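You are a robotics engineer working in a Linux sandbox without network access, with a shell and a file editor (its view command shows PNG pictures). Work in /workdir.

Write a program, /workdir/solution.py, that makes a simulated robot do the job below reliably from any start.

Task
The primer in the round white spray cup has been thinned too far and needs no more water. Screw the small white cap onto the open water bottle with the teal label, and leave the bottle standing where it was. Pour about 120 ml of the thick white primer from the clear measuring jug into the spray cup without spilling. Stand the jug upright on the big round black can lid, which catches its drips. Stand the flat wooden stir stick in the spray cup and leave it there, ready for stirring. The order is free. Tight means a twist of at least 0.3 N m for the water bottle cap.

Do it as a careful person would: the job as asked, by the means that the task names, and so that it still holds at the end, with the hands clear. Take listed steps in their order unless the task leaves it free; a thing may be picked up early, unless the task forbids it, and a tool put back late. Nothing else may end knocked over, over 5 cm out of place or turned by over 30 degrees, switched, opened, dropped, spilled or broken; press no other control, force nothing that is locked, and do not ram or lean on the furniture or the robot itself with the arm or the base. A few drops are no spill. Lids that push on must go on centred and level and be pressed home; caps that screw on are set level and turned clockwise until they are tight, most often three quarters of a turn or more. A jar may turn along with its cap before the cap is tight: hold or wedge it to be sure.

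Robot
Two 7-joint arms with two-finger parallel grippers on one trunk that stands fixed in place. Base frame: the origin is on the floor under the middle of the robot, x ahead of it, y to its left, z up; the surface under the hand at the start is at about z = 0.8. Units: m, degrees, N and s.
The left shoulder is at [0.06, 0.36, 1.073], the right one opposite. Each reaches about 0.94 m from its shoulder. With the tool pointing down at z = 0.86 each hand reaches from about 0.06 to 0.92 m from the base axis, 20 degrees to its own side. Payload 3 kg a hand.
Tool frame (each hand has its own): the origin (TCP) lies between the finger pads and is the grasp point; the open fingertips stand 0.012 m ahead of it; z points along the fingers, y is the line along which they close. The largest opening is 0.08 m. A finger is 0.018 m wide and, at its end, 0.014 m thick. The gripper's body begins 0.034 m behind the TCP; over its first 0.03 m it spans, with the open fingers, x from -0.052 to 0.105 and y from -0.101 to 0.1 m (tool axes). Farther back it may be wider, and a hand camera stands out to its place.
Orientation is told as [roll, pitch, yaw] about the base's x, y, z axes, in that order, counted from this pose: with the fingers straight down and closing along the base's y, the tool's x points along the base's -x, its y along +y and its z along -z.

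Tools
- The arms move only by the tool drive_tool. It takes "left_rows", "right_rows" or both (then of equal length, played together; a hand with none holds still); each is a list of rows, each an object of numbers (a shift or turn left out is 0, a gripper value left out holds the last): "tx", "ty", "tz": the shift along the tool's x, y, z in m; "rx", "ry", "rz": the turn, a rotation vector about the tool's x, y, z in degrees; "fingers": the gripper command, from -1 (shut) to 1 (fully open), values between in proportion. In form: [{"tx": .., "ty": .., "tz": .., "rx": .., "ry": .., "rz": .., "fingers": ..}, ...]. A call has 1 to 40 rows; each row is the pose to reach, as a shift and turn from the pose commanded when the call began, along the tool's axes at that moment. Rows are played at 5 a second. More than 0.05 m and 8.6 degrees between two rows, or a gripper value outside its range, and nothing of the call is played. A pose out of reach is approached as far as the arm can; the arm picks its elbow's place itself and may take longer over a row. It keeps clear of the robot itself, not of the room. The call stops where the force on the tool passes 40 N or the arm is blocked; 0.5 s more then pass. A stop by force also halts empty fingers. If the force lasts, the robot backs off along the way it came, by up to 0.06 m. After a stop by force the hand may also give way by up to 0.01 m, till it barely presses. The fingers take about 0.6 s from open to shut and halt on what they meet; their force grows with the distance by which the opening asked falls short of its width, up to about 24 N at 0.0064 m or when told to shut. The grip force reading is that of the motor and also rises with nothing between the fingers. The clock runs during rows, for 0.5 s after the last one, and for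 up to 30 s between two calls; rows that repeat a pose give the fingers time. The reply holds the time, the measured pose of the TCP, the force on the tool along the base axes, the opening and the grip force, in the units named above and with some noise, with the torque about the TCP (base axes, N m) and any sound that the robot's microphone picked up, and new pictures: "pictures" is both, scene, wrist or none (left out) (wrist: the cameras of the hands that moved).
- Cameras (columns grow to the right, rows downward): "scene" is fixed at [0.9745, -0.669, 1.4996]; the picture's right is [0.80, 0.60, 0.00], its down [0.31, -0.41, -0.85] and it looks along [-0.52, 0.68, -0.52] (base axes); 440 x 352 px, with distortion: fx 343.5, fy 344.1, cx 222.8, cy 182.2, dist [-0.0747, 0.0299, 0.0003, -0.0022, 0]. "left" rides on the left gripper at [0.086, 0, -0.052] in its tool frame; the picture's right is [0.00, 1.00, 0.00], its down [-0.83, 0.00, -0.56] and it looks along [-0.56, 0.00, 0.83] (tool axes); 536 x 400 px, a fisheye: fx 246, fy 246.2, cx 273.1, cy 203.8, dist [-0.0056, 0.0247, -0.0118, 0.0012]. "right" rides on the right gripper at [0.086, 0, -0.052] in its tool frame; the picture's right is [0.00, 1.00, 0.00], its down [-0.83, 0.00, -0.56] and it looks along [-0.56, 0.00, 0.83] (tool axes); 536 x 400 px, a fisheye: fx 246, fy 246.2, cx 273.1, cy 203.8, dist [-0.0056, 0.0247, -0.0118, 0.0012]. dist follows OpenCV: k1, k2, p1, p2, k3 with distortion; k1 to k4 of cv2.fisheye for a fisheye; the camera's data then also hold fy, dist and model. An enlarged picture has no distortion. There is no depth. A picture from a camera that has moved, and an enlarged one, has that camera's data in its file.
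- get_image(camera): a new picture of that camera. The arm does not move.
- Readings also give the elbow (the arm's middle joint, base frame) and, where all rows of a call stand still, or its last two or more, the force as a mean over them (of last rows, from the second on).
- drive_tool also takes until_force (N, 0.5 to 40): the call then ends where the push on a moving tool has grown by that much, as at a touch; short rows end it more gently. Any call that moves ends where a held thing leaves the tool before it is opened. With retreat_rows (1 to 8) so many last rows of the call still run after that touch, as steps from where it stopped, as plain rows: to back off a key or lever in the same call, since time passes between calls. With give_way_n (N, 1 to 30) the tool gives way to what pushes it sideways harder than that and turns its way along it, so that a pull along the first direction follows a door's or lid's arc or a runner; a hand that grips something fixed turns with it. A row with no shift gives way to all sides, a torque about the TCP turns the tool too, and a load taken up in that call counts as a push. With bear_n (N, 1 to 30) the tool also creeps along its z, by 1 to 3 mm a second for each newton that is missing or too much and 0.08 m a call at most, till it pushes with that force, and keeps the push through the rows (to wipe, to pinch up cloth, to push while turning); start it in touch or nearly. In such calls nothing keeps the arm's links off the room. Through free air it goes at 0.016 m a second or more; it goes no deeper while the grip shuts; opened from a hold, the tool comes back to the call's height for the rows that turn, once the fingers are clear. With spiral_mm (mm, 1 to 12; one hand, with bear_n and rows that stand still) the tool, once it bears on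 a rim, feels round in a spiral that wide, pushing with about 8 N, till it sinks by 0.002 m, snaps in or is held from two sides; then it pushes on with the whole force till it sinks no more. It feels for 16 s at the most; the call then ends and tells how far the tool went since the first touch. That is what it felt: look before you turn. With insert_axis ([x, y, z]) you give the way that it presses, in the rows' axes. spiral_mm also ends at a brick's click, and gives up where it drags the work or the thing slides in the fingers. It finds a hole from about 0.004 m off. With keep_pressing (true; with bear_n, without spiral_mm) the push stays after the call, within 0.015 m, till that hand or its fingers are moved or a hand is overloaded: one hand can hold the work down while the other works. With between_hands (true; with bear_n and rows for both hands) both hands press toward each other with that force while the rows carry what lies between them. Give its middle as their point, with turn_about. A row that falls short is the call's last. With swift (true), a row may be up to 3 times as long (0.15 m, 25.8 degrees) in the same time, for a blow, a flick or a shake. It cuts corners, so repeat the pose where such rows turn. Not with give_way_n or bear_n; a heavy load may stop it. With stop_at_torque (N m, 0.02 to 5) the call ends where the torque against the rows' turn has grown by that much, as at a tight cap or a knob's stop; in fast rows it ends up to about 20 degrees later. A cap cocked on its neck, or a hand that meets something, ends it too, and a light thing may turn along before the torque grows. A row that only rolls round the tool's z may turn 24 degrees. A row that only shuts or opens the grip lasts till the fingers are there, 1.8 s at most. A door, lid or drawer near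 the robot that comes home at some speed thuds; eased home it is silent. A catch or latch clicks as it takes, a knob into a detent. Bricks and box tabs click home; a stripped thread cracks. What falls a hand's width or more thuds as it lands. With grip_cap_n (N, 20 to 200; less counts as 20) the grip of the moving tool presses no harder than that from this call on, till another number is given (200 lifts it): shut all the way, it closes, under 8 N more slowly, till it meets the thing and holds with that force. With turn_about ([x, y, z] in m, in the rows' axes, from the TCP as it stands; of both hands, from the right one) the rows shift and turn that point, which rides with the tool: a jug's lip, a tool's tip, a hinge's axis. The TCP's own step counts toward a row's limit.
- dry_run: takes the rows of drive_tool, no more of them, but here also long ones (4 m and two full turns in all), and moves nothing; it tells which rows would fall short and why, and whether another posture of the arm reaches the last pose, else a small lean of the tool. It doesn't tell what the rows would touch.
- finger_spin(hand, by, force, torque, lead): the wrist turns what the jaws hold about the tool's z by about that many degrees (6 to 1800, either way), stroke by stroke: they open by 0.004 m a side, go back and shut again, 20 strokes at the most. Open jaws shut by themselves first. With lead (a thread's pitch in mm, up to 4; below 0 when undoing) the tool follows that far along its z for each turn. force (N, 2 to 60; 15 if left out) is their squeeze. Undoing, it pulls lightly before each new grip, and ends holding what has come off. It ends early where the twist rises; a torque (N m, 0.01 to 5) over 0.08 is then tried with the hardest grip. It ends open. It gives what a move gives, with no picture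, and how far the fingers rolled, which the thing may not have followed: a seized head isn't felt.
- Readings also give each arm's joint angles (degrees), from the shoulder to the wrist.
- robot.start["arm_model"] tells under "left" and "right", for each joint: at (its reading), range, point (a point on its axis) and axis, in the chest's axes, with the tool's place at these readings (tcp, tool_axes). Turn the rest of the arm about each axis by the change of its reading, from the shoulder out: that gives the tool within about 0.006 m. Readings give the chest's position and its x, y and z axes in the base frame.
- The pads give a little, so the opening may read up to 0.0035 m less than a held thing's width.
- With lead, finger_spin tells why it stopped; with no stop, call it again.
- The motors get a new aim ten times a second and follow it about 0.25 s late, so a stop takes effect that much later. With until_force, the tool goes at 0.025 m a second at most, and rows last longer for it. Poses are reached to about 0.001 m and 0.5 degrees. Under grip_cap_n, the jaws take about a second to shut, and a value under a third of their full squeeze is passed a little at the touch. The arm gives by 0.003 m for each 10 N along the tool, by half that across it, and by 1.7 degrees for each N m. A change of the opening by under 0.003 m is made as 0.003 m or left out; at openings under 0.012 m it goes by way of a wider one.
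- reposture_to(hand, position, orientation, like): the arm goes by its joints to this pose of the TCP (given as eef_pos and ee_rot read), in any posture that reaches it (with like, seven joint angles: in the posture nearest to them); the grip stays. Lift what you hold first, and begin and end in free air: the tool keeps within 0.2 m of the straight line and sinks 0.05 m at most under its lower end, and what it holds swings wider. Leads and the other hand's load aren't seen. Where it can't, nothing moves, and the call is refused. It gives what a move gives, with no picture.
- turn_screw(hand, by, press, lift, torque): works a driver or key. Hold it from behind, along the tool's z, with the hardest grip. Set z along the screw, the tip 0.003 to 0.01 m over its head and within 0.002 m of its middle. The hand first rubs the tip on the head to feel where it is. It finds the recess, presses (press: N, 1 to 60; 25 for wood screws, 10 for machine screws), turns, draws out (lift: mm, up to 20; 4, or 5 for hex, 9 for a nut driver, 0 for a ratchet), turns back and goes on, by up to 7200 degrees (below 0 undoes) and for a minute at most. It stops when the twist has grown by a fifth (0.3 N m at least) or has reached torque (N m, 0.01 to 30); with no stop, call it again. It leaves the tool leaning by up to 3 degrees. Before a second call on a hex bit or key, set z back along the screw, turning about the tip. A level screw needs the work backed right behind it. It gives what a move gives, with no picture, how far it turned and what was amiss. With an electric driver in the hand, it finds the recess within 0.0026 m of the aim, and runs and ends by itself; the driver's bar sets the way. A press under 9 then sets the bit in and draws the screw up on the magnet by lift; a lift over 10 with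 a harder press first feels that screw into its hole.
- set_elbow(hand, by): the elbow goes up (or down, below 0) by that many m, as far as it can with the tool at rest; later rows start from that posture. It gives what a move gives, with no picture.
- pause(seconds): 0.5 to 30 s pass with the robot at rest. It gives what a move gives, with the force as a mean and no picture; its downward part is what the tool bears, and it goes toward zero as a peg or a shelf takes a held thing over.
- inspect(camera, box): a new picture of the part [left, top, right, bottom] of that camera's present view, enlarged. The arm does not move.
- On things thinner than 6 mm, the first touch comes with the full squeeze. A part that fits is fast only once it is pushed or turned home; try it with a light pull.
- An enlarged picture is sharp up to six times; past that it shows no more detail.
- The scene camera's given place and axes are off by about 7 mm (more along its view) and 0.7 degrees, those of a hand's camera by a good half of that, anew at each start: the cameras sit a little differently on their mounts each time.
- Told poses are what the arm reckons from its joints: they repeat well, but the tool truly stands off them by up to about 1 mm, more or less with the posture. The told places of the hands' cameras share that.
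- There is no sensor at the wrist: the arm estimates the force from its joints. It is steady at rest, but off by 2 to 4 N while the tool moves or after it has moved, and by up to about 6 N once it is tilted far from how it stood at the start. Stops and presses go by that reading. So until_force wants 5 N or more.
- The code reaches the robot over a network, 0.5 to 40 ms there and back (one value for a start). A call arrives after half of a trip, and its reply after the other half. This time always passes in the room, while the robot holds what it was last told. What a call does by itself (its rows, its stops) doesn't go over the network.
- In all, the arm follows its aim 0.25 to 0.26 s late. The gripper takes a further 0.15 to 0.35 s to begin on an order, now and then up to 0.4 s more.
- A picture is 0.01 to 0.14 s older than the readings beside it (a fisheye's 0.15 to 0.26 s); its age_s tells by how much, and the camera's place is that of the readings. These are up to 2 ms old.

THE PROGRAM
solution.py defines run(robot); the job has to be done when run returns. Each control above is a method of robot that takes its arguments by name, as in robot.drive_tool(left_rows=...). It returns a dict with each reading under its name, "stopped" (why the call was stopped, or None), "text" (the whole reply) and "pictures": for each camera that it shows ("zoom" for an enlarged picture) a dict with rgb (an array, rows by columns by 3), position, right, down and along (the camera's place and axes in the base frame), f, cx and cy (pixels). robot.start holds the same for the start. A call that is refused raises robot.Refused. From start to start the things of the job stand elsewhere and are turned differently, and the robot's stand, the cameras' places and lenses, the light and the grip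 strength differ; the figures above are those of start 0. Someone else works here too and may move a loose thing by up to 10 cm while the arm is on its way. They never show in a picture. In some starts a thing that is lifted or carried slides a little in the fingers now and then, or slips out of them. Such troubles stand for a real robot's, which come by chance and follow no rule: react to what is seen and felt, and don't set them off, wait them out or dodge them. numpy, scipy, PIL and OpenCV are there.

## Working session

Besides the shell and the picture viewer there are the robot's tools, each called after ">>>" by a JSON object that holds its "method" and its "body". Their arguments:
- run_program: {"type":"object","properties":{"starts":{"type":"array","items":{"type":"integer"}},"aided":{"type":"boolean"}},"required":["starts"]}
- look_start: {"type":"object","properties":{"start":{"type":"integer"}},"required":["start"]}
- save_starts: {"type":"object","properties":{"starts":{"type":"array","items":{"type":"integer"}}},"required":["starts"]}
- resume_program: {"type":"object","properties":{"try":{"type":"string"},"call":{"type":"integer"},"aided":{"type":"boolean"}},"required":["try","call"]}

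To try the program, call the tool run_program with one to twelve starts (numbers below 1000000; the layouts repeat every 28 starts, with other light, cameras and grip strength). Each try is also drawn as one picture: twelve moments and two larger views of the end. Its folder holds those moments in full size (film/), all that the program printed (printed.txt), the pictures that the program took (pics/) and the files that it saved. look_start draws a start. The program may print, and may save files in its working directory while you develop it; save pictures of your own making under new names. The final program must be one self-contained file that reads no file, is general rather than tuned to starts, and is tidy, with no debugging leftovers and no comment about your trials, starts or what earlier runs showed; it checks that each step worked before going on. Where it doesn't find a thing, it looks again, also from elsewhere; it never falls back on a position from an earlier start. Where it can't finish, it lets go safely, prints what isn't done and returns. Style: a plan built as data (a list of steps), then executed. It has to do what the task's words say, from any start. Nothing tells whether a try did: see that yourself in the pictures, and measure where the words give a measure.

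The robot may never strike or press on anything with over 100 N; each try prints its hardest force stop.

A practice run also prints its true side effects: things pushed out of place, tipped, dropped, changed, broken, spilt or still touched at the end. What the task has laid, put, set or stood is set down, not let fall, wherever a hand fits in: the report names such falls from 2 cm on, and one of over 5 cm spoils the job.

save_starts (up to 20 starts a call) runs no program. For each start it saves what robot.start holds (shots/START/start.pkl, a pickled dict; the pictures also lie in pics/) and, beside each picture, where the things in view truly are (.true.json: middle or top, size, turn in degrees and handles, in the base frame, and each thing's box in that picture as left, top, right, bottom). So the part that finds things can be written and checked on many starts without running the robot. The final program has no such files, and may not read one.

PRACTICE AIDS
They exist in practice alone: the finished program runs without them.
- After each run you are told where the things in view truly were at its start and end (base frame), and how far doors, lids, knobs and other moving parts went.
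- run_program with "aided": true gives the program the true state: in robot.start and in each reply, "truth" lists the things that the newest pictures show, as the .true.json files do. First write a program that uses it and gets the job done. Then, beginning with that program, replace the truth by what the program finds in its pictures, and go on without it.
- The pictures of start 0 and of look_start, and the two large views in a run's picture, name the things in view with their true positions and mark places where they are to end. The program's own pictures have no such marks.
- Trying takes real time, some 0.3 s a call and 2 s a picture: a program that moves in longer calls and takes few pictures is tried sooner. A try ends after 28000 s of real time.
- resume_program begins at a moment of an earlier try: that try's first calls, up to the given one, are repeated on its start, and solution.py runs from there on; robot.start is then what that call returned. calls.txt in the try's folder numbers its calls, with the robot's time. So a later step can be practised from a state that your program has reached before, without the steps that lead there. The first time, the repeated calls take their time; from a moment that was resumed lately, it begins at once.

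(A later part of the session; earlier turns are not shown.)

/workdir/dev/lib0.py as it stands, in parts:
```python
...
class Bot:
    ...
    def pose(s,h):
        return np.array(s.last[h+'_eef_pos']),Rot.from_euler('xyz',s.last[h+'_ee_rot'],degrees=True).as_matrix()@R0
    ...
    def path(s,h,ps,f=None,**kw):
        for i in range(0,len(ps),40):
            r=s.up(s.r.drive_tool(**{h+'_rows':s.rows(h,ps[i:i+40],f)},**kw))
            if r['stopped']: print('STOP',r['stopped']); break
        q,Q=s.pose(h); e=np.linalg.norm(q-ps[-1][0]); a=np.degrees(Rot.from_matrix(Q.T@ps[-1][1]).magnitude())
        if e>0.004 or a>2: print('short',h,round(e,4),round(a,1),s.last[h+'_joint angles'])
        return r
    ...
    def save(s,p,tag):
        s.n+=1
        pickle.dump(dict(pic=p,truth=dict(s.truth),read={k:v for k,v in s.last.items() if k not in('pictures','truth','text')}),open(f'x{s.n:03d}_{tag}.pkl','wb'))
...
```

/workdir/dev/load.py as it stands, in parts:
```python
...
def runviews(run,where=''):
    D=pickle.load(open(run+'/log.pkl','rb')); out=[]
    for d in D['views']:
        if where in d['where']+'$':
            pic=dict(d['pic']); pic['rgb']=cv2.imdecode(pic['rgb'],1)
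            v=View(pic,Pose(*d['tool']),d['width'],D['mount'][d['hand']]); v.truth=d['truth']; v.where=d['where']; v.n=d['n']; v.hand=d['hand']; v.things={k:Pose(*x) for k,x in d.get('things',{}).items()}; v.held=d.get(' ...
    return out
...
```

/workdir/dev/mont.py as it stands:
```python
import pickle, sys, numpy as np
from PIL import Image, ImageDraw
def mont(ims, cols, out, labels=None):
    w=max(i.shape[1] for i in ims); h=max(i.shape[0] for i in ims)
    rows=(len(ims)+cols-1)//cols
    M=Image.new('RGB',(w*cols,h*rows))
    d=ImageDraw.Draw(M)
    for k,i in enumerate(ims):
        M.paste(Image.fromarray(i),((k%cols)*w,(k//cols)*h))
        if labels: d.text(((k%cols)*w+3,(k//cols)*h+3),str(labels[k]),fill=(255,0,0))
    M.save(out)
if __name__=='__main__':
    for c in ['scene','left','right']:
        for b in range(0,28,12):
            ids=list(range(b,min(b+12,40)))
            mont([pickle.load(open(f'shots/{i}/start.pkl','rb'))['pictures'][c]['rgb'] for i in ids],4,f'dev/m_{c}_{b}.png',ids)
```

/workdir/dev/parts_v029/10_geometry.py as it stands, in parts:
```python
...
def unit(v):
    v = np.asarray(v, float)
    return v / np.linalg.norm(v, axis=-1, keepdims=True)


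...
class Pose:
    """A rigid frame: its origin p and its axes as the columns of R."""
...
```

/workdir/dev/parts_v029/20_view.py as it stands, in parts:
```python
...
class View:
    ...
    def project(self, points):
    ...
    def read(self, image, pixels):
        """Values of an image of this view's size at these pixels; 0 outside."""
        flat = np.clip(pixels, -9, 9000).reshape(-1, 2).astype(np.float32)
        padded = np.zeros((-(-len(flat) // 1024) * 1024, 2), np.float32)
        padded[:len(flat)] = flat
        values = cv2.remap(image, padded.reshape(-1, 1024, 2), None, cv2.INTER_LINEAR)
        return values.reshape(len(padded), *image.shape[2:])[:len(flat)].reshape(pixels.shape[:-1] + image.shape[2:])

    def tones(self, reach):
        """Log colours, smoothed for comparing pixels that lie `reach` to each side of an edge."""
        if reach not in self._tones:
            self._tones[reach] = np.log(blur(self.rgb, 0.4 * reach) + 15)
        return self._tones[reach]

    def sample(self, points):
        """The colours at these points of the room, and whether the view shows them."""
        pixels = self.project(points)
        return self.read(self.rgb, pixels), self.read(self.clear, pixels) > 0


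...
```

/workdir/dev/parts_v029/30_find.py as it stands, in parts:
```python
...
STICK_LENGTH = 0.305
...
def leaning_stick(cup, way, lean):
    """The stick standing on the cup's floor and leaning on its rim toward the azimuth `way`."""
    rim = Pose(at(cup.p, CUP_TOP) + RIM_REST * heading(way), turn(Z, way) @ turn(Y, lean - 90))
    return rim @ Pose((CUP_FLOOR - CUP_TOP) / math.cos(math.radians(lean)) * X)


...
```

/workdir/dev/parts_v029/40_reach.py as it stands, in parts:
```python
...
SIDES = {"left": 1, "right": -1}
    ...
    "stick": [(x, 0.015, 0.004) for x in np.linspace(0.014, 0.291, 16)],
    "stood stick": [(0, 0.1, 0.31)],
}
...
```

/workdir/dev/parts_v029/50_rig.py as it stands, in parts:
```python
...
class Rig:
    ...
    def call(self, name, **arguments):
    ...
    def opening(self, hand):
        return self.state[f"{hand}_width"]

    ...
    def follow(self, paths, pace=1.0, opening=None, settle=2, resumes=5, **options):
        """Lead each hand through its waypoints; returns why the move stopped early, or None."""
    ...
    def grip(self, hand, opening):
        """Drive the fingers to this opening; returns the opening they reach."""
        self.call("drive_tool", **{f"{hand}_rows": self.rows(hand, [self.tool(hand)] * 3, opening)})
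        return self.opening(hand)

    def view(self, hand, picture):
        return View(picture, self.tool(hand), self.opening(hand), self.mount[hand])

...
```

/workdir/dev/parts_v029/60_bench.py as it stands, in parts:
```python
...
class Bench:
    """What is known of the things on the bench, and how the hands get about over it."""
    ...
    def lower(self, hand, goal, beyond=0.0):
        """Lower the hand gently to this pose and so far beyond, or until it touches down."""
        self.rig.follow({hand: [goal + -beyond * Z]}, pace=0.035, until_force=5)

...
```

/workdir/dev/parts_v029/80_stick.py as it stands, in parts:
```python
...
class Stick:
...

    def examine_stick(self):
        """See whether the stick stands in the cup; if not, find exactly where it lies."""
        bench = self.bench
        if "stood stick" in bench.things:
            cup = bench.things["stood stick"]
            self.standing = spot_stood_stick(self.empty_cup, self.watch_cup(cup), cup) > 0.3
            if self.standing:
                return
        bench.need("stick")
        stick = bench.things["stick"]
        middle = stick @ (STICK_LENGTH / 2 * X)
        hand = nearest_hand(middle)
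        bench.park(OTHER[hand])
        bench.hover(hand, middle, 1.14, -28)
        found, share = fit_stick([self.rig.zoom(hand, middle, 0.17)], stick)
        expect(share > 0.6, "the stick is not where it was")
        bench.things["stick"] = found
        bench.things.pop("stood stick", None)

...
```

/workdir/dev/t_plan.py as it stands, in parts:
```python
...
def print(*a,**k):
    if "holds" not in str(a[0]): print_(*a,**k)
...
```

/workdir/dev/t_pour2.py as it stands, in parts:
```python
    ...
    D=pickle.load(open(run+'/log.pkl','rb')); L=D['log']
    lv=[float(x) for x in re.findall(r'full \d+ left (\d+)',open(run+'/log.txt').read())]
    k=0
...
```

View /workdir/dev/v.png

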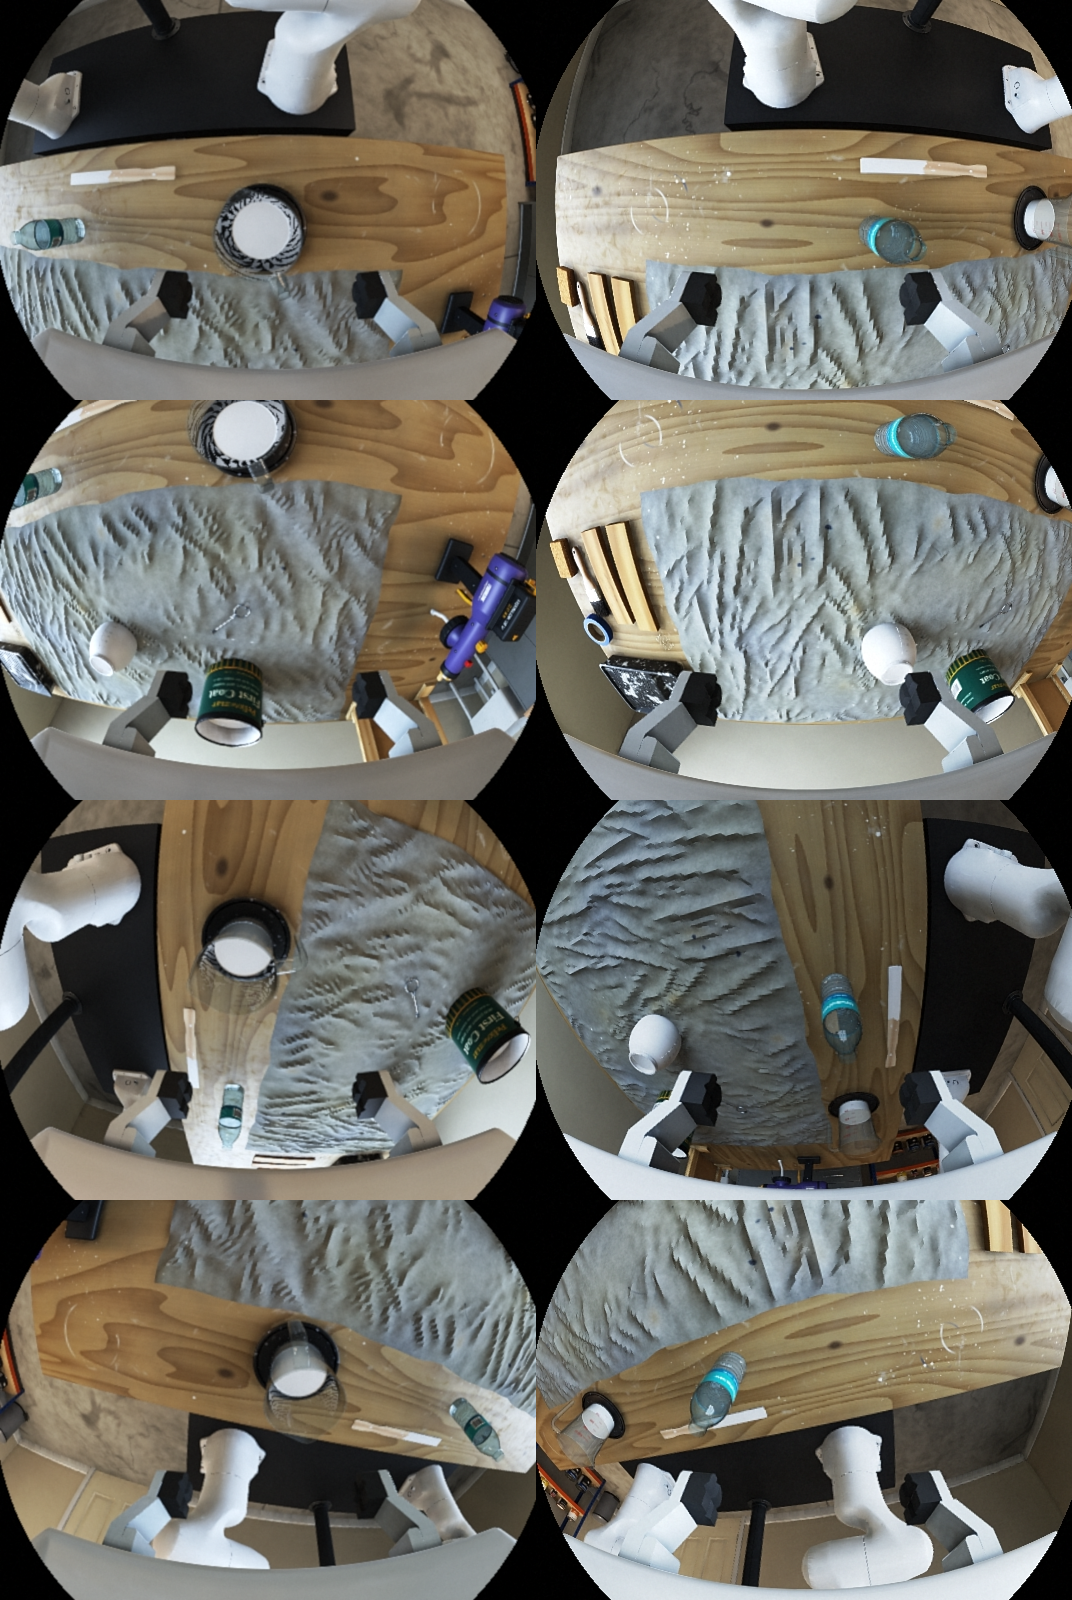

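```bash
cd /workdir && python - <<'E'
from PIL import Image
import numpy as np
d='runs/029_start170/film/'
ims=[Image.open(d+f).convert('RGB') for f in ('07_233s.png','08_292s.png','11_497s.png')]
print([i.size for i in ims])
Image.fromarray(np.vstack([np.array(i) for i in ims])).save('dev/v.png')
E
```

```text
[(640, 400), (640, 400), (640, 400)]
```

View /workdir/dev/v.png

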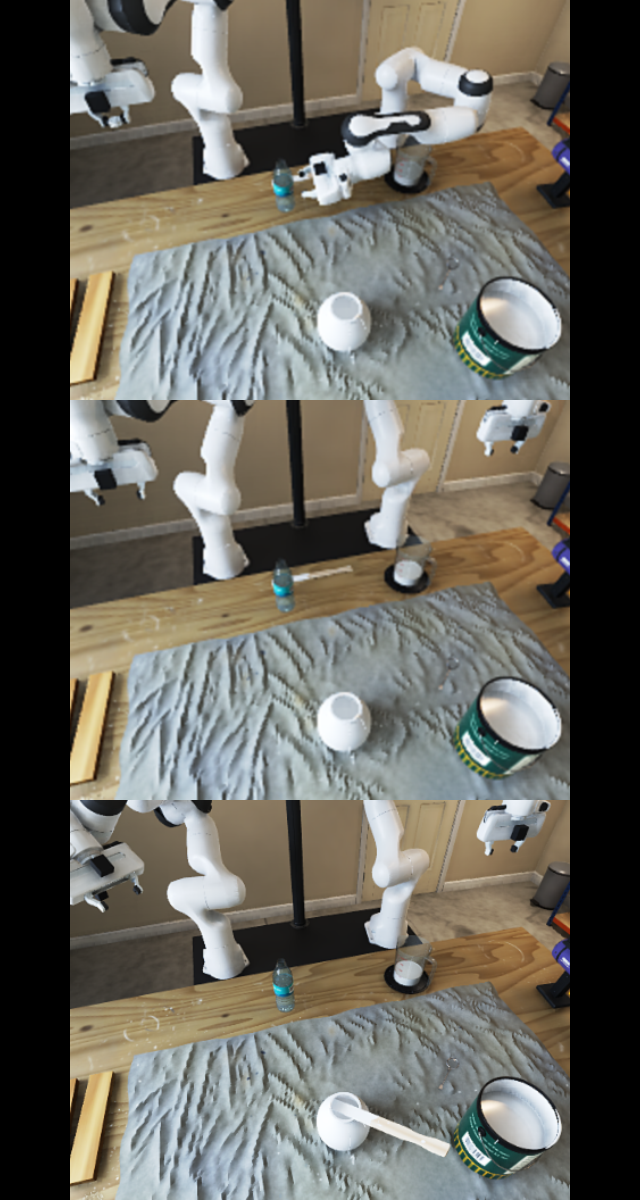

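```bash
cd /workdir && cat > dev/t_lean.py <<'E'
from load import *
import re
for run in sorted(glob.glob('runs/0[12][0-9]_start*')):
    if int(run[5:8])<17 or not os.path.exists(run+'/log.pkl'): continue
    try:
        V=runviews(run,'watch_cup/watch')
        b=[v for v in V if v.where.startswith('plan')]; a=[v for v in V if v.where.startswith('examine_stick')]
        if not a or not b: continue
        before,after=b[-1],a[-1]
        cup=after.things.get('stood stick') or after.things['cup']
    except Exception as e:
        print(run,'ERR',e); continue
    exposure = np.median(after.tones(2), axis=(0, 1)) - np.median(before.tones(2), axis=(0, 1))
    def change(points):
        old, new = (view.read(view.tones(2), view.project(points)) for view in (before, after))
        seen = after.sample(points)[1] & before.sample(points)[1]
        return np.tanh(np.linalg.norm(new - old - exposure, axis=-1) / 0.25) * seen
    spine = np.linspace(0.17, STICK_LENGTH - 0.005, 20)[:, None] * X
    c=[(way,lean) for way in range(0,360,6) for lean in range(0,44,2)]
    spines = np.array([leaning_stick(cup, way, lean) @ spine for way,lean in c])
    aside = 0.03 * unit(np.cross(cup.p - after.pose.p, Z))
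    s=(change(spines) - np.maximum(change(spines + aside), change(spines - aside))).mean(-1)
    L=np.array(c)[:,1]
    txt=open(run+'/log.txt').read()
    plan=re.findall(r'~ plan (\w+ along.*)',txt)
    print(run[5:],'best %.2f'%s.max(),c[s.argmax()],'upright %.2f'%s[L<=10].max(),'far %.2f'%s[L>=24].max(),plan[-1] if plan else '')
E
python -W ignore dev/t_lean.py
```

```text
019_start102 best 0.86 (60, 40) upright 0.81 far 0.86 left along 0.242 yaw -0 way -93 side -1
019_start92 best 0.79 (0, 8) upright 0.79 far 0.72 right along 0.205 yaw 180 way -8 side 1
019_start96 best 0.76 (36, 6) upright 0.76 far 0.69 left along 0.242 yaw 180 way 21 side 1
020_start112 best 0.75 (18, 6) upright 0.75 far 0.62 left along 0.205 yaw 180 way 7 side 1
020_start113 best 0.62 (0, 10) upright 0.62 far 0.51 right along 0.205 yaw 180 way -72 side 1
020_start114 best 0.95 (24, 6) upright 0.95 far 0.94 right along 0.285 yaw -0 way 31 side 1
020_start115 best 0.64 (96, 4) upright 0.64 far 0.63 left along 0.242 yaw -0 way -72 side -1
020_start116 best 0.83 (198, 4) upright 0.83 far 0.81 left along 0.285 yaw -0 way -82 side -1
020_start117 best 0.70 (312, 2) upright 0.70 far 0.58 right along 0.205 yaw 180 way 2 side 1
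020_start118 best 0.85 (294, 0) upright 0.85 far 0.84 right along 0.242 yaw -0 way 84 side -1
020_start119 best 0.87 (294, 4) upright 0.87 far 0.73 left along 0.205 yaw 180 way -2 side 1
020_start120 best 0.84 (240, 26) upright 0.84 far 0.84 left along 0.285 yaw -0 way -101 side 1
020_start121 best 0.78 (84, 8) upright 0.78 far 0.71 left along 0.205 yaw 180 way 2 side 1
020_start122 best 0.62 (60, 6) upright 0.62 far 0.49 left along 0.205 yaw 180 way 75 side 1
020_start123 best 0.82 (216, 2) upright 0.82 far 0.76 right along 0.285 yaw -0 way 30 side 1
025_start124 best 0.86 (36, 6) upright 0.86 far 0.56 left along 0.205 yaw 180 way 36 side 1
025_start125 best 0.88 (24, 4) upright 0.88 far 0.71 left along 0.242 yaw 180 way 23 side 1
025_start126 best 0.61 (282, 0) upright 0.61 far 0.43 right along 0.205 yaw 180 way -8 side 1
025_start127 best 0.87 (336, 2) upright 0.87 far 0.80 left along 0.205 yaw 180 way -5 side 1
025_start128 best 0.91 (18, 18) upright 0.91 far 0.91 right along 0.242 yaw -0 way 55 side -1
025_start129 best 0.48 (36, 4) upright 0.48 far 0.48 right along 0.205 yaw 180 way 14 side 1
025_start130 best 0.83 (168, 4) upright 0.83 far 0.82 right along 0.205 yaw 180 way 99 side 1
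025_start131 best 0.62 (342, 18) upright 0.56 far 0.53 left along 0.205 yaw 180 way 70 side 1
025_start132 best 0.76 (120, 32) upright 0.72 far 0.76 right along 0.242 yaw 180 way -37 side 1
025_start133 best 0.90 (348, 6) upright 0.90 far 0.88 right along 0.205 yaw 180 way -5 side 1
025_start134 best 0.71 (48, 0) upright 0.71 far 0.59 left along 0.242 yaw 180 way 7 side 1
025_start135 best 0.81 (78, 4) upright 0.81 far 0.61 left along 0.205 yaw 180 way 13 side 1
027_start138 best 0.86 (6, 12) upright 0.86 far 0.80 right along 0.205 yaw 180 way -15 side 1
027_start139 best 0.80 (0, 0) upright 0.80 far 0.74 left along 0.205 yaw 180 way 6 side 1
027_start140 best 0.66 (30, 4) upright 0.66 far 0.62 left along 0.205 yaw 180 way 7 side 1
027_start141 best 0.67 (342, 2) upright 0.67 far 0.55 right along 0.205 yaw 180 way -72 side 1
027_start142 best 0.93 (42, 22) upright 0.92 far 0.91 right along 0.285 yaw -0 way 31 side 1
027_start144 best 0.79 (186, 0) upright 0.79 far 0.77 left along 0.242 yaw -0 way -82 side -1
027_start153 best 0.85 (36, 4) upright 0.85 far 0.72 left along 0.285 yaw 180 way 8 side 1
027_start154 best 0.67 (312, 0) upright 0.67 far 0.52 right along 0.205 yaw 180 way -8 side 1
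027_start155 best 0.80 (348, 2) upright 0.80 far 0.72 left along 0.205 yaw 180 way -4 side 1
027_start156 best 0.93 (24, 26) upright 0.92 far 0.93 right along 0.242 yaw -0 way 55 side -1
027_start161 best 0.72 (342, 10) upright 0.72 far 0.69 right along 0.205 yaw 180 way -5 side 1
027_start164 best 0.58 (6, 10) upright 0.58 far 0.43 left along 0.205 yaw 180 way 10 side 1
029_start165 best 0.80 (108, 4) upright 0.80 far 0.28 right along 0.242 yaw 180 way -47 side -1
029_start166 best 0.84 (42, 12) upright 0.83 far 0.76 right along 0.285 yaw -0 way 30 side 1
029_start167 best 0.79 (348, 6) upright 0.79 far 0.67 left along 0.205 yaw 180 way 5 side 1
029_start168 best 0.79 (24, 6) upright 0.79 far 0.68 left along 0.205 yaw 180 way 7 side 1
029_start169 best 0.65 (330, 4) upright 0.65 far 0.59 right along 0.205 yaw 180 way -72 side 1
029_start170 best 0.91 (30, 42) upright 0.68 far 0.91 right along 0.285 yaw -0 way 32 side 1
029_start171 best 0.73 (96, 0) upright 0.73 far 0.71 left along 0.242 yaw -0 way -56 side -1
029_start172 best 0.90 (18, 10) upright 0.90 far 0.89 left along 0.205 yaw 180 way 22 side 1
029_start173 best 0.86 (54, 16) upright 0.83 far 0.85 left along 0.205 yaw 180 way 56 side 1
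029_start174 best 0.82 (36, 22) upright 0.81 far 0.79 right along 0.242 yaw -0 way 69 side -1
029_start175 best 0.81 (258, 6) upright 0.81 far 0.76 left along 0.205 yaw 180 way -2 side 1
029_start182 best 0.63 (12, 6) upright 0.63 far 0.52 right along 0.205 yaw 180 way -8 side 1
```

```bash
cd /workdir && cat dev/x_stick.py dev/build.sh; grep -n "" runs/029_start170/log.txt | sed -n '/^[0-9]*:206 /,$p' | cut -c1-220 | head -30; sed -n '186,192p' runs/029_start170/calls.txt
```

```text
def run(robot):
    bench=Bench(robot); rig=bench.rig; st=Stick(bench)
    st.examine_stick(); st.plan(); hand=st.hand
    grasp=bench.things["stick"]@st.grip
    print(hand,grasp.p.round(3),st.grip.p.round(3))
    rig.move(hand,bench.way_to(hand,grasp+0.03*Z),opening=0.044)
    rig.move(hand,[grasp+0.004*Z],pace=0.15,until_force=8)
    s=rig.follow({hand:[grasp+-0.004*Z]},pace=0.035,until_force=6)
    print('touch',rig.tool(hand).p[2],rig.state[hand+'_ft_force'],(s or '')[:40])
    for dz in (0,0,0.0007,0.0014,0.002,0,0):
        rig.move(hand,[grasp+0.004*Z],pace=0.15,opening=0.044)
        rig.follow({hand:[grasp+dz*Z]},pace=0.035,until_force=8)
        w=rig.grip(hand,0); z=rig.tool(hand).p[2]; t=rig.tool(hand)
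        s=rig.follow({hand:[t+0.012*Z]},pace=0.25,settle=6)
        tr=[x for x in rig.state.get('truth',[]) if x['name']=='stir stick']
        print('dz %.4f z %.4f w %.4f -> %.4f'%(dz,z,w,rig.opening(hand)),(s or '')[-75:-45],[(x['centre'],x['tilt']) for x in tr])
        if rig.opening(hand)>0.02: rig.follow({hand:[t]},pace=0.1)
        rig.grip(hand,0.044)
#!/bin/bash
# build.sh [extra files...] -> solution.py
cd /workdir; cat parts/*.py "$@" > solution.py; python -m py_compile solution.py
224:206 462s stand_stick r [ 0.8448 -0.1289  1.2315] w 0.0268 F [0.8, 1.1, 0.4] q [  -9   30   33   78  137   15 -154]  
225:207 465s stand_stick/watch l [0.3402 0.5397 1.2397] w 0.08 F [0.3, -3.1, 0.4] q [  4 -57 -41 138  11  79 -77]  
226:  ~ refit confirm cup 0.66 6.7
227:  ~ fit_held_stick stand_stick [ 2.3  0.1 -1.1] [ 0. -0. -0.] 0.89
228:210 471s stand_stick r [ 0.8445 -0.1274  1.1081] w 0.0268 F [-0.5, 0.0, 2.0] q [ -10   35   31   87  147   28 -167]  
229:211 474s stand_stick r [ 0.8765 -0.1079  1.1047] w 0.0268 F [0.3, -0.2, 0.7] q [  -5   42   29   74  144   24 -166]  
230:212 477s stand_stick/lower r [ 0.8771 -0.1077  1.0906] w 0.0268 F [2.8, 0.0, 3.5] q [  -4   43   28   75  146   25 -168] STOP stopped in row 13 (right hand): the force on the tool changed by as much as was asked; the
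231:213 479s stand_stick/release r [ 0.8771 -0.1076  1.0905] w 0.0298 F [2.7, 0.2, 2.4] q [  -4   43   28   75  146   25 -168]  
232:214 480s stand_stick/release r [ 0.8771 -0.1077  1.0905] w 0.0338 F [2.7, 0.0, 2.4] q [  -4   43   28   75  146   25 -168]  
233:215 481s stand_stick/release r [ 0.8771 -0.1077  1.0904] w 0.0378 F [2.7, 0.1, 2.5] q [  -4   43   28   75  146   25 -168]  
234:216 483s stand_stick/release r [ 0.8771 -0.1077  1.0904] w 0.0518 F [2.7, 0.2, 2.3] q [  -4   43   28   75  146   25 -168]  
235:217 484s stand_stick/release r [ 0.8264 -0.1396  1.0896] w 0.0518 F [0.7, 0.5, 0.1] q [ -10   32   29   94  149   33 -168]  
236:218 486s examine_stick/watch_cup/park l [0.3396 0.5401 1.24  ] w 0.08 F [-0.5, -1.6, -0.6] q [-20 -41  -8 130  -6  90 -26]  
237:219 491s examine_stick/watch_cup/park r [ 0.3421 -0.541   1.2393] w 0.0518 F [-1.7, -2.2, 0.2] q [-57 -42  16 130  11  91 -45]  
238:220 494s examine_stick/watch_cup/park r [ 0.3402 -0.5394  1.24  ] w 0.0518 F [-1.1, -0.9, 0.4] q [-26 -40  -4 131  -3  90 -29]  
239:221 497s examine_stick/watch_cup/watch r [ 0.3399 -0.5405  1.2397] w 0.0798 F [-1.0, -1.0, 0.3] q [ -6 -58 -35 145  16  70 -73]  
240:  ~ spot_stood_stick examine_stick 0.91
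241:  = examine_stick 
242:PRINT done: pour about 120 ml of primer into the spray cup
243:PRINT done: stand the jug on the can lid
244:PRINT NOT DONE: screw the cap onto the water bottle
245:PRINT done: stand the stir stick in the spray cup
186 419.1 s reposture_to
187 421.4 s reposture_to
188 424.7 s dry_run
189 428.0 s drive_tool
190 428.0 s inspect
191 428.2 s dry_run
192 430.3 s drive_tool
```

```bash
cd /workdir && cat > dev/x_lean.py <<'E'


def run(robot):
    bench=Bench(robot); rig=bench.rig; hand='right'
    def tell(tag):
        r=rig.call('get_image',camera='scene')
        for t in r.get('truth',[]):
            if t['name']=='stir stick' or (tag=='start' and t['name'] in('spray cup','water bottle cap')): print(tag,{k:v for k,v in t.items() if k not in('box','size')},rig.tool(hand).p.round(4),rig.opening(hand))
    tell('start')
    tool=rig.tool(hand)+-0.01*Z
    bench.lower(hand,tool,0.012); tell('lowered')
    width=rig.opening(hand)
    for more in (0.003, 0.007, 0.011, 0.025):
        rig.grip(hand, width + more); tell('open %.3f'%more)
    rig.follow({hand: [rig.tool(hand) @ Pose(-0.06 * Z)]}, pace=0.3, settle=0); tell('back')
    for i in range(4):
        rig.call('pause',seconds=5); tell('wait')
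E
dev/build.sh dev/x_lean.py
```

```text
(no output)
```

>>> {"method": "resume_program", "body": {"try": "029_start170", "call": 211, "aided": true}}

```text
start 170: the program crashed; ended at 474 s after 0 calls; force stops 0; side effects: water bottle/cap tipped; stir stick is still touched; picture: runs/030_start170/film.png
truly, at the start (base frame, m): water bottle middle [0.395, -0.177, 0.899], turned 12.0 degrees; measuring jug middle [0.39, 0.029, 0.872], turned -86.0 degrees; spray cup middle [0.858, -0.129, 0.86], turned -121.0 degrees; primer can lid middle [0.38, 0.28, 0.804], turned -90.0 degrees; stir stick middle [0.27, -0.05, 0.802], turned -90.0 degrees; water bottle cap middle [0.37, -0.25, 0.805], turned -90.0 degrees
truly, at the end (base frame, m): water bottle middle [0.395, -0.177, 0.899], turned 12.0 degrees; measuring jug middle [0.394, 0.284, 0.881], turned 23.0 degrees; spray cup middle [0.852, -0.123, 0.86], turned -118.0 degrees; primer can lid middle [0.38, 0.28, 0.804], turned -90.0 degrees; stir stick middle [0.88, -0.107, 0.971], turned -147.0 degrees; dust sheet middle [0.875, -0.05, 0.8], its own corners [[0.475, 0.57, 0.8], [0.475, -0.67, 0.8], [1.275, -0.67, 0.8], [1.275, 0.57, 0.8]], 100% lying open; gun battery middle [0.606, 0.764, 1.031], turned -6.0 degrees; primer can middle [0.999, 0.213, 0.894], turned -113.0 degrees; primer can bail middle [1.053, 0.218, 0.917], turned to 127.0 degrees (shut 127.0, open 0.0)
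truly, parts that move: primer can bail turns from 127 (shut) to 0 (open) degrees: 127 at the start, 127 to 127 on the way, 127 at the end
Traceback (most recent call last):
  File "solution.py", line 1834, in run
    bench=Bench(robot); rig=bench.rig; hand='right'
  File "solution.py", line 1007, in __init__
    self.rig = Rig(robot)
               ~~~^^^^^^^
  File "solution.py", line 874, in __init__
    self.lens = {hand: View(robot.start["pictures"][hand], self.tool(hand)) for hand in SIDES}
                            ~~~~~~~~~~~~~~~~~~~~~~~^^^^^^
KeyError: 'left'
```

```bash
cd /workdir && cat dev/x_resume120.py | head -20; python - <<'E'
import re
s=open('dev/x_lean.py').read()
s=s.replace("    bench=Bench(robot);","""    st=dict(robot.start); st['pictures']={h:robot.get_image(camera=h)['pictures'][h] for h in SIDES}
    class R:
        start=st
        def __getattr__(self,k): return getattr(robot,k)
    bench=Bench(R());""")
open('dev/x_lean.py','w').write(s)
E
dev/build.sh dev/x_lean.py
```

```text
_AM={'left': {'at': [1.65, -15.84, 4.09, 115.77, 1.1, 80.08, 5.41], 'range': [[-164.0, 164.0], [-99.0, 99.0], [-164.0, 164.0], [6.0, 174.0], [-164.0, 164.0], [-33.0, 179.0], [-209.0, 119.0]], 'point': [[0.06, 0.36, 0.0], [0.06, 0.36, 0.0], [-0.0262, 0.3625, 0.304], [0.0527, 0.3543, 0.3265], [0.4433, 0.3158, 0.3412], [0.4433, 0.3158, 0.3412], [0.5309, 0.3076, 0.2341]], 'axis': [[0.0, 0.0, -1.0], [0.0289, 0.9996, 0.0], [0.2729, -0.0079, -0.962], [0.0974, 0.9951, 0.0195], [-0.9805, 0.0926, 0.1731], [0.0941, 0.9956, 0.0006], [0.0007, -0.0007, 1.0]], 'slides': [False, False, False, False, False, False, False], 'tcp': [0.5308, 0.3077, 0.1341], 'tool_axes': [[-1.0, -0.0002, 0.0007], [-0.0002, 1.0, 0.0007], [-0.0007, 0.0007, -1.0]]}, 'right': {'at': [12.0, -22.9, 6.62, 129.15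, 2.7, 73.62, 17.34], 'range': [[-164.0, 164.0], [-99.0, 99.0], [-164.0, 164.0], [6.0, 174.0], [-164.0, 164.0], [-33.0, 179.0], [-209.0, 119.0]], 'point': [[0.06, -0.36, 0.0], [0.06, -0.36, 0.0], [-0.0603, -0.3856, 0.2911], [0.0116, -0.3606, 0.323], [0.3843, -0.2401, 0.2938], [0.3843, -0.2401, 0.2938], [0.4683, -0.2139, 0.1868]], 'axis': [[0.0, 0.0, 1.0], [-0.2079, 0.9782, 0.0], [-0.3806, -0.0809, 0.9212], [-0.3103, 0.9496, -0.0449], [0.9158, 0.286, -0.2819], [-0.298, 0.9546, 0.0003], [0.0001, 0.0003, -1.0]], 'slides': [False, False, False, False, False, False, False], 'tcp': [0.4683, -0.2138, 0.0868], 'tool_axes': [[-1.0, 0.0, -0.0001], [0.0, 1.0, 0.0003], [0.0001, 0.0003, -1.0]]}}
_run2=run
def run(robot):
    if 'pictures' not in robot.start or 'left' not in robot.start['pictures']:
        pics={h:robot.get_image(camera=h)['pictures'][h] for h in SIDES}
        robot.start['pictures']=pics
        robot.start.setdefault('arm_model',_AM)
    _run2(robot)
```

>>> {"method": "resume_program", "body": {"try": "029_start170", "call": 211, "aided": true}}

```text
start 170: the program ran to its end; ended at 507 s after 23 calls; force stops 0; side effects: water bottle/cap tipped; picture: runs/031_start170/film.png
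truly, at the start (base frame, m): water bottle middle [0.395, -0.177, 0.899], turned 12.0 degrees; measuring jug middle [0.39, 0.029, 0.872], turned -86.0 degrees; spray cup middle [0.858, -0.129, 0.86], turned -121.0 degrees; primer can lid middle [0.38, 0.28, 0.804], turned -90.0 degrees; stir stick middle [0.27, -0.05, 0.802], turned -90.0 degrees; water bottle cap middle [0.37, -0.25, 0.805], turned -90.0 degrees
truly, at the end (base frame, m): water bottle middle [0.395, -0.177, 0.899], turned 12.0 degrees; measuring jug middle [0.394, 0.284, 0.881], turned 23.0 degrees; spray cup middle [0.851, -0.123, 0.86], turned -119.0 degrees; primer can lid middle [0.38, 0.28, 0.804], turned -90.0 degrees; stir stick middle [0.879, -0.107, 0.956], turned -150.0 degrees; dust sheet middle [0.875, -0.05, 0.8], its own corners [[0.475, 0.57, 0.8], [0.475, -0.67, 0.8], [1.275, -0.67, 0.8], [1.275, 0.57, 0.8]], 100% lying open; gun battery middle [0.606, 0.764, 1.031], turned -6.0 degrees; primer can middle [0.999, 0.213, 0.894], turned -113.0 degrees
truly, parts that move: primer can bail turns from 127 (shut) to 0 (open) degrees: 127 at the start, 127 to 127 on the way, 127 at the end
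start {'name': 'spray cup', 'centre': [0.852, -0.123, 0.86], 'yaw': -118.0, 'tilt': 0, 'foot_top_z': [0.8, 0.92]} [ 0.8767 -0.1078  1.1044] 0.0268
start {'name': 'stir stick', 'centre': [0.88, -0.107, 0.97], 'yaw': -147.0, 'tilt': 87, 'foot_top_z': [0.818, 1.123]} [ 0.8767 -0.1078  1.1044] 0.0268
lowered {'name': 'stir stick', 'centre': [0.877, -0.108, 0.957], 'yaw': -149.0, 'tilt': 85, 'foot_top_z': [0.805, 1.109]} [ 0.8769 -0.1079  1.0903] 0.0268
open 0.003 {'name': 'stir stick', 'centre': [0.879, -0.107, 0.956], 'yaw': -150.0, 'tilt': 84, 'foot_top_z': [0.804, 1.108]} [ 0.8769 -0.108   1.0903] 0.0298
open 0.007 {'name': 'stir stick', 'centre': [0.879, -0.107, 0.956], 'yaw': -150.0, 'tilt': 84, 'foot_top_z': [0.804, 1.108]} [ 0.8769 -0.108   1.0903] 0.0338
open 0.011 {'name': 'stir stick', 'centre': [0.879, -0.107, 0.956], 'yaw': -150.0, 'tilt': 84, 'foot_top_z': [0.804, 1.108]} [ 0.8769 -0.108   1.0902] 0.0378
open 0.025 {'name': 'stir stick', 'centre': [0.879, -0.107, 0.956], 'yaw': -150.0, 'tilt': 84, 'foot_top_z': [0.804, 1.108]} [ 0.8769 -0.108   1.0902] 0.0518
back {'name': 'stir stick', 'centre': [0.879, -0.107, 0.956], 'yaw': -150.0, 'tilt': 84, 'foot_top_z': [0.804, 1.108]} [ 0.8258 -0.1397  1.0897] 0.0518
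wait {'name': 'stir stick', 'centre': [0.879, -0.107, 0.956], 'yaw': -150.0, 'tilt': 84, 'foot_top_z': [0.804, 1.108]} [ 0.8258 -0.1395  1.0892] 0.0518
wait {'name': 'stir stick', 'centre': [0.879, -0.107, 0.956], 'yaw': -150.0, 'tilt': 84, 'foot_top_z': [0.804, 1.108]} [ 0.8258 -0.1393  1.0889] 0.0518
wait {'name': 'stir stick', 'centre': [0.879, -0.107, 0.956], 'yaw': -150.0, 'tilt': 84, 'foot_top_z': [0.804, 1.108]} [ 0.8258 -0.1393  1.0889] 0.0518
wait {'name': 'stir stick', 'centre': [0.879, -0.107, 0.956], 'yaw': -150.0, 'tilt': 84, 'foot_top_z': [0.804, 1.108]} [ 0.8258 -0.1393  1.089 ] 0.0518
```

```bash
cd /workdir && sed -i 's/bench.lower(hand,tool,0.012)/bench.lower(hand,tool,0.0)/; s/for i in range(4)/for i in range(2)/' dev/x_lean.py && dev/build.sh dev/x_lean.py
```

```text
(no output)
```

>>> {"method": "resume_program", "body": {"try": "029_start170", "call": 211, "aided": true}}

```text
start 170: the program ran to its end; ended at 495 s after 19 calls; force stops 0; side effects: water bottle/cap tipped; picture: runs/032_start170/film.png
truly, at the start (base frame, m): water bottle middle [0.395, -0.177, 0.899], turned 12.0 degrees; measuring jug middle [0.39, 0.029, 0.872], turned -86.0 degrees; spray cup middle [0.858, -0.129, 0.86], turned -121.0 degrees; primer can lid middle [0.38, 0.28, 0.804], turned -90.0 degrees; stir stick middle [0.27, -0.05, 0.802], turned -90.0 degrees; water bottle cap middle [0.37, -0.25, 0.805], turned -90.0 degrees
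truly, at the end (base frame, m): water bottle middle [0.395, -0.177, 0.899], turned 12.0 degrees; measuring jug middle [0.394, 0.284, 0.881], turned 23.0 degrees; spray cup middle [0.851, -0.123, 0.86], turned -119.0 degrees; primer can lid middle [0.38, 0.28, 0.804], turned -90.0 degrees; stir stick middle [0.88, -0.107, 0.956], turned -151.0 degrees; dust sheet middle [0.875, -0.05, 0.8], its own corners [[0.475, 0.57, 0.8], [0.475, -0.67, 0.8], [1.275, -0.67, 0.8], [1.275, 0.57, 0.8]], 100% lying open; gun battery middle [0.606, 0.764, 1.031], turned -6.0 degrees; primer can middle [0.999, 0.213, 0.894], turned -113.0 degrees
truly, parts that move: primer can bail turns from 127 (shut) to 0 (open) degrees: 127 at the start, 127 to 127 on the way, 127 at the end
start {'name': 'spray cup', 'centre': [0.852, -0.123, 0.86], 'yaw': -118.0, 'tilt': 0, 'foot_top_z': [0.8, 0.92]} [ 0.8767 -0.1078  1.1044] 0.0268
start {'name': 'stir stick', 'centre': [0.88, -0.107, 0.97], 'yaw': -147.0, 'tilt': 87, 'foot_top_z': [0.818, 1.123]} [ 0.8767 -0.1078  1.1044] 0.0268
lowered {'name': 'stir stick', 'centre': [0.878, -0.108, 0.96], 'yaw': -149.0, 'tilt': 86, 'foot_top_z': [0.808, 1.113]} [ 0.877 -0.108  1.094] 0.0268
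open 0.003 {'name': 'stir stick', 'centre': [0.88, -0.107, 0.956], 'yaw': -151.0, 'tilt': 85, 'foot_top_z': [0.804, 1.109]} [ 0.877  -0.108   1.0941] 0.0298
open 0.007 {'name': 'stir stick', 'centre': [0.88, -0.107, 0.956], 'yaw': -151.0, 'tilt': 85, 'foot_top_z': [0.804, 1.109]} [ 0.877  -0.108   1.0941] 0.0338
open 0.011 {'name': 'stir stick', 'centre': [0.88, -0.107, 0.956], 'yaw': -151.0, 'tilt': 85, 'foot_top_z': [0.804, 1.109]} [ 0.877  -0.1081  1.0941] 0.0378
open 0.025 {'name': 'stir stick', 'centre': [0.88, -0.107, 0.956], 'yaw': -151.0, 'tilt': 85, 'foot_top_z': [0.804, 1.109]} [ 0.877  -0.1081  1.094 ] 0.0518
back {'name': 'stir stick', 'centre': [0.88, -0.107, 0.956], 'yaw': -151.0, 'tilt': 85, 'foot_top_z': [0.804, 1.109]} [ 0.826  -0.1396  1.093 ] 0.0518
wait {'name': 'stir stick', 'centre': [0.88, -0.107, 0.956], 'yaw': -151.0, 'tilt': 85, 'foot_top_z': [0.804, 1.109]} [ 0.8262 -0.1396  1.0927] 0.0518
wait {'name': 'stir stick', 'centre': [0.88, -0.107, 0.956], 'yaw': -151.0, 'tilt': 85, 'foot_top_z': [0.804, 1.109]} [ 0.8261 -0.1396  1.0927] 0.0518
```

```bash
cd /workdir && cat > dev/x_where.py <<'E'


def run(robot):
    for i in range(14):
        for cam in ('scene','right'):
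            r=robot.get_image(camera=cam)
            for t in r.get('truth',[]):
                if 'cap' in t['name']: print(i,cam,{k:v for k,v in t.items() if k not in('size',)})
        if i<8: time.sleep(0.05)
        else: robot.pause(seconds=0.5)
import time
E
dev/build.sh dev/x_where.py
```

```text
(no output)
```

>>> {"method": "resume_program", "body": {"try": "029_start170", "call": 109, "aided": true}}

```text
start 170: the program ran to its end; ended at 243 s after 34 calls; force stops 0; side effects: water bottle/cap tipped; picture: runs/033_start170/film.png
truly, at the start (base frame, m): water bottle middle [0.395, -0.177, 0.899], turned 12.0 degrees; measuring jug middle [0.39, 0.029, 0.872], turned -86.0 degrees; spray cup middle [0.858, -0.129, 0.86], turned -121.0 degrees; primer can lid middle [0.38, 0.28, 0.804], turned -90.0 degrees; stir stick middle [0.27, -0.05, 0.802], turned -90.0 degrees; water bottle cap middle [0.37, -0.25, 0.805], turned -90.0 degrees
truly, at the end (base frame, m): water bottle middle [0.395, -0.177, 0.899], turned 12.0 degrees; measuring jug middle [0.394, 0.284, 0.881], turned 23.0 degrees; spray cup middle [0.853, -0.122, 0.86], turned -118.0 degrees; primer can lid middle [0.38, 0.28, 0.804], turned -90.0 degrees; stir stick middle [0.27, -0.05, 0.802], turned -90.0 degrees
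0 scene {'name': 'water bottle cap', 'centre': [0.2, -0.313, 0.828], 'yaw': 46.0, 'tilt': 81, 'foot_top_z': [0.806, 0.849]}
0 right {'name': 'water bottle cap', 'centre': [0.189, -0.314, 0.818], 'yaw': 16.0, 'tilt': 76, 'foot_top_z': [0.796, 0.84]}
1 scene {'name': 'water bottle cap', 'centre': [0.171, -0.318, 0.745], 'yaw': -24.0, 'tilt': 85, 'foot_top_z': [0.724, 0.766]}
1 right {'name': 'water bottle cap', 'centre': [0.192, -0.324, 0.724], 'yaw': 105.0, 'tilt': 106, 'foot_top_z': [0.704, 0.744]}
2 scene {'name': 'water bottle cap', 'centre': [0.23, -0.332, 0.624], 'yaw': 158.0, 'tilt': 89, 'foot_top_z': [0.605, 0.644]}
2 right {'name': 'water bottle cap', 'centre': [0.248, -0.337, 0.556], 'yaw': -52.0, 'tilt': 107, 'foot_top_z': [0.534, 0.578]}
```

```bash
cd /workdir && for d in runs/01[2-9]_start* runs/02[0-9]_start*; do [ -f $d/log.txt ] && grep -H "held thing left\|slipped\|slid in" $d/log.txt | grep -v "^[^:]*:PRINT.*held thing" | grep -v "seat_cap.*left hand\|tighten.*left hand" | sed 's/runs\///; s/\/log.txt//; s/ F \[[^]]*\]//; s/ q \[[^]]*\]//; s/STOP stopped in row//; s/: the held thing left.*//' | cut -c1-150; done; ls -d runs/01[2-9]_start* runs/02[0-9]_start* | wc -l
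```

```text
012_start17:87 163s hold_bottle l [ 0.3367 -0.1268  0.9055] w 0.0529  2 (left hand)
012_start23:104 235s stand_stick l [0.3711 0.1386 0.9041] w 0.0  3 (left hand)
014_start35:267 878s stand_stick r [0.3061 0.0742 0.9586] w 0.0  4 (right hand)
014_start43:20 69s tip_jug r [ 0.6648 -0.0254  1.1859] w 0.0  40 (right hand)
016_start63:268 701s hold_bottle l [ 0.4398 -0.2206  0.9055] w 0.054  3 (left hand)
016_start71:94 237s hold_bottle l [ 0.3721 -0.2297  0.9053] w 0.0574  3 (left hand)
016_start71:96 238s hold_bottle/examine_neck/hover r [ 0.4339 -0.2329  1.0489] w 0.0291  3 (left hand)
016_start71:112 292s clear_hands/put_down r [ 0.5215 -0.0483  0.8953] w 0.0  6 (right hand)
016_start71:147 377s hold_bottle l [ 0.3714 -0.2304  0.9054] w 0.0529  3 (left hand)
016_start75:91 213s hold_bottle l [ 0.478  -0.3721  0.9052] w 0.0564  2 (left hand)
017_start102:151 399s take_stick/take r [ 0.2306 -0.156   0.8423] w 0.0  5 (right hand)
017_start102:PRINT stand the stir stick in the spray cup: the stick has slipped out of the fingers
017_start102:177 467s take_stick/take l [ 0.2293 -0.1952  0.8427] w 0.0168  4 (left hand)
017_start87:63 147s take_cap/grasp_cap/take r [ 0.5193 -0.1993  0.8431] w 0.0  5 (right hand)
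017_start87:PRINT screw the cap onto the water bottle: the cap has slipped out of the fingers
017_start93:147 374s stand_stick l [ 0.2492 -0.0176  0.9531] w 0.0  4 (left hand)
017_start97:72 180s hold_bottle l [ 0.3873 -0.0476  0.9045] w 0.0544  3 (left hand)
020_start114:171 445s take_stick/take r [0.2703 0.083  0.8429] w 0.0168  5 (right hand)
020_start116:73 178s hold_bottle l [ 0.3512 -0.1155  0.8906] w 0.0537  3 (left hand)
020_start117:132 323s plan/shift_stick/put_down l [0.2755 0.0508 0.8343] w 0.0  14 (left hand)
020_start120:72 179s hold_bottle l [0.406  0.0263 0.9056] w 0.056  3 (left hand)
020_start120:74 180s hold_bottle/examine_neck/hover r [ 0.46   -0.0111  1.0485] w 0.0292  2 (left hand)
020_start120:92 228s clear_hands/put_down r [ 0.4019 -0.242   1.086 ] w 0.0  21 (right hand)
020_start120:163 441s clear_hands/put_down r [ 0.4149 -0.2932  0.9505] w 0.0  27 (right hand)
020_start120:197 518s hold_bottle l [0.3994 0.0211 0.8904] w 0.0534  3 (left hand)
020_start120:274 763s hold_bottle l [0.4064 0.0277 0.9055] w 0.0556  3 (left hand)
020_start120:292 820s seat_cap r [0.4031 0.0246 1.0579] w 0.0  8 (right hand)
020_start120:322 905s hold_bottle l [0.3967 0.0258 0.8899] w 0.0556  3 (left hand)
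024_start120:66 443s hold_bottle l [0.4005 0.027  0.9043] w 0.0536  3 (left hand)
025_start125:146 387s stand_stick r [0.2745 0.0315 0.9588] w 0.0  4 (right hand)
025_start127:101 303s stand_jug l [0.5555 0.3266 1.1631] w 0.0  27 (left hand)
026_start120:21 56s tip_jug l [0.3796 0.2147 1.0161] w 0.0  3 (left hand)
027_start140:99 226s hold_bottle l [ 0.3877 -0.2565  0.905 ] w 0.0543  3 (left hand)
027_start153:146 382s stand_stick r [0.6391 0.0263 1.2827] w 0.0  23 (right hand)
027_start156:21 64s take_jug r [ 0.485  -0.0727  1.0806] w 0.0  6 (right hand)
027_start156:PRINT pour about 120 ml of primer into the spray cup: the jug slid in the fingers and was set down again
027_start161:PRINT pour about 120 ml of primer into the spray cup: the jug slid in the fingers and was set down again
028_start102:PRINT pour about 120 ml of primer into the spray cup: the jug slid in the fingers and was set down again
029_start169:132 310s stand_stick r [ 0.3615 -0.1494  0.9602] w 0.0  4 (right hand)
029_start170:109 235s hold_bottle/examine_neck/hover r [ 0.4515 -0.3399  1.134 ] w 0.007  7 (right hand)
029_start175:108 226s hold_bottle l [ 0.4392 -0.2198  0.9056] w 0.0539  3 (left hand)
126
```

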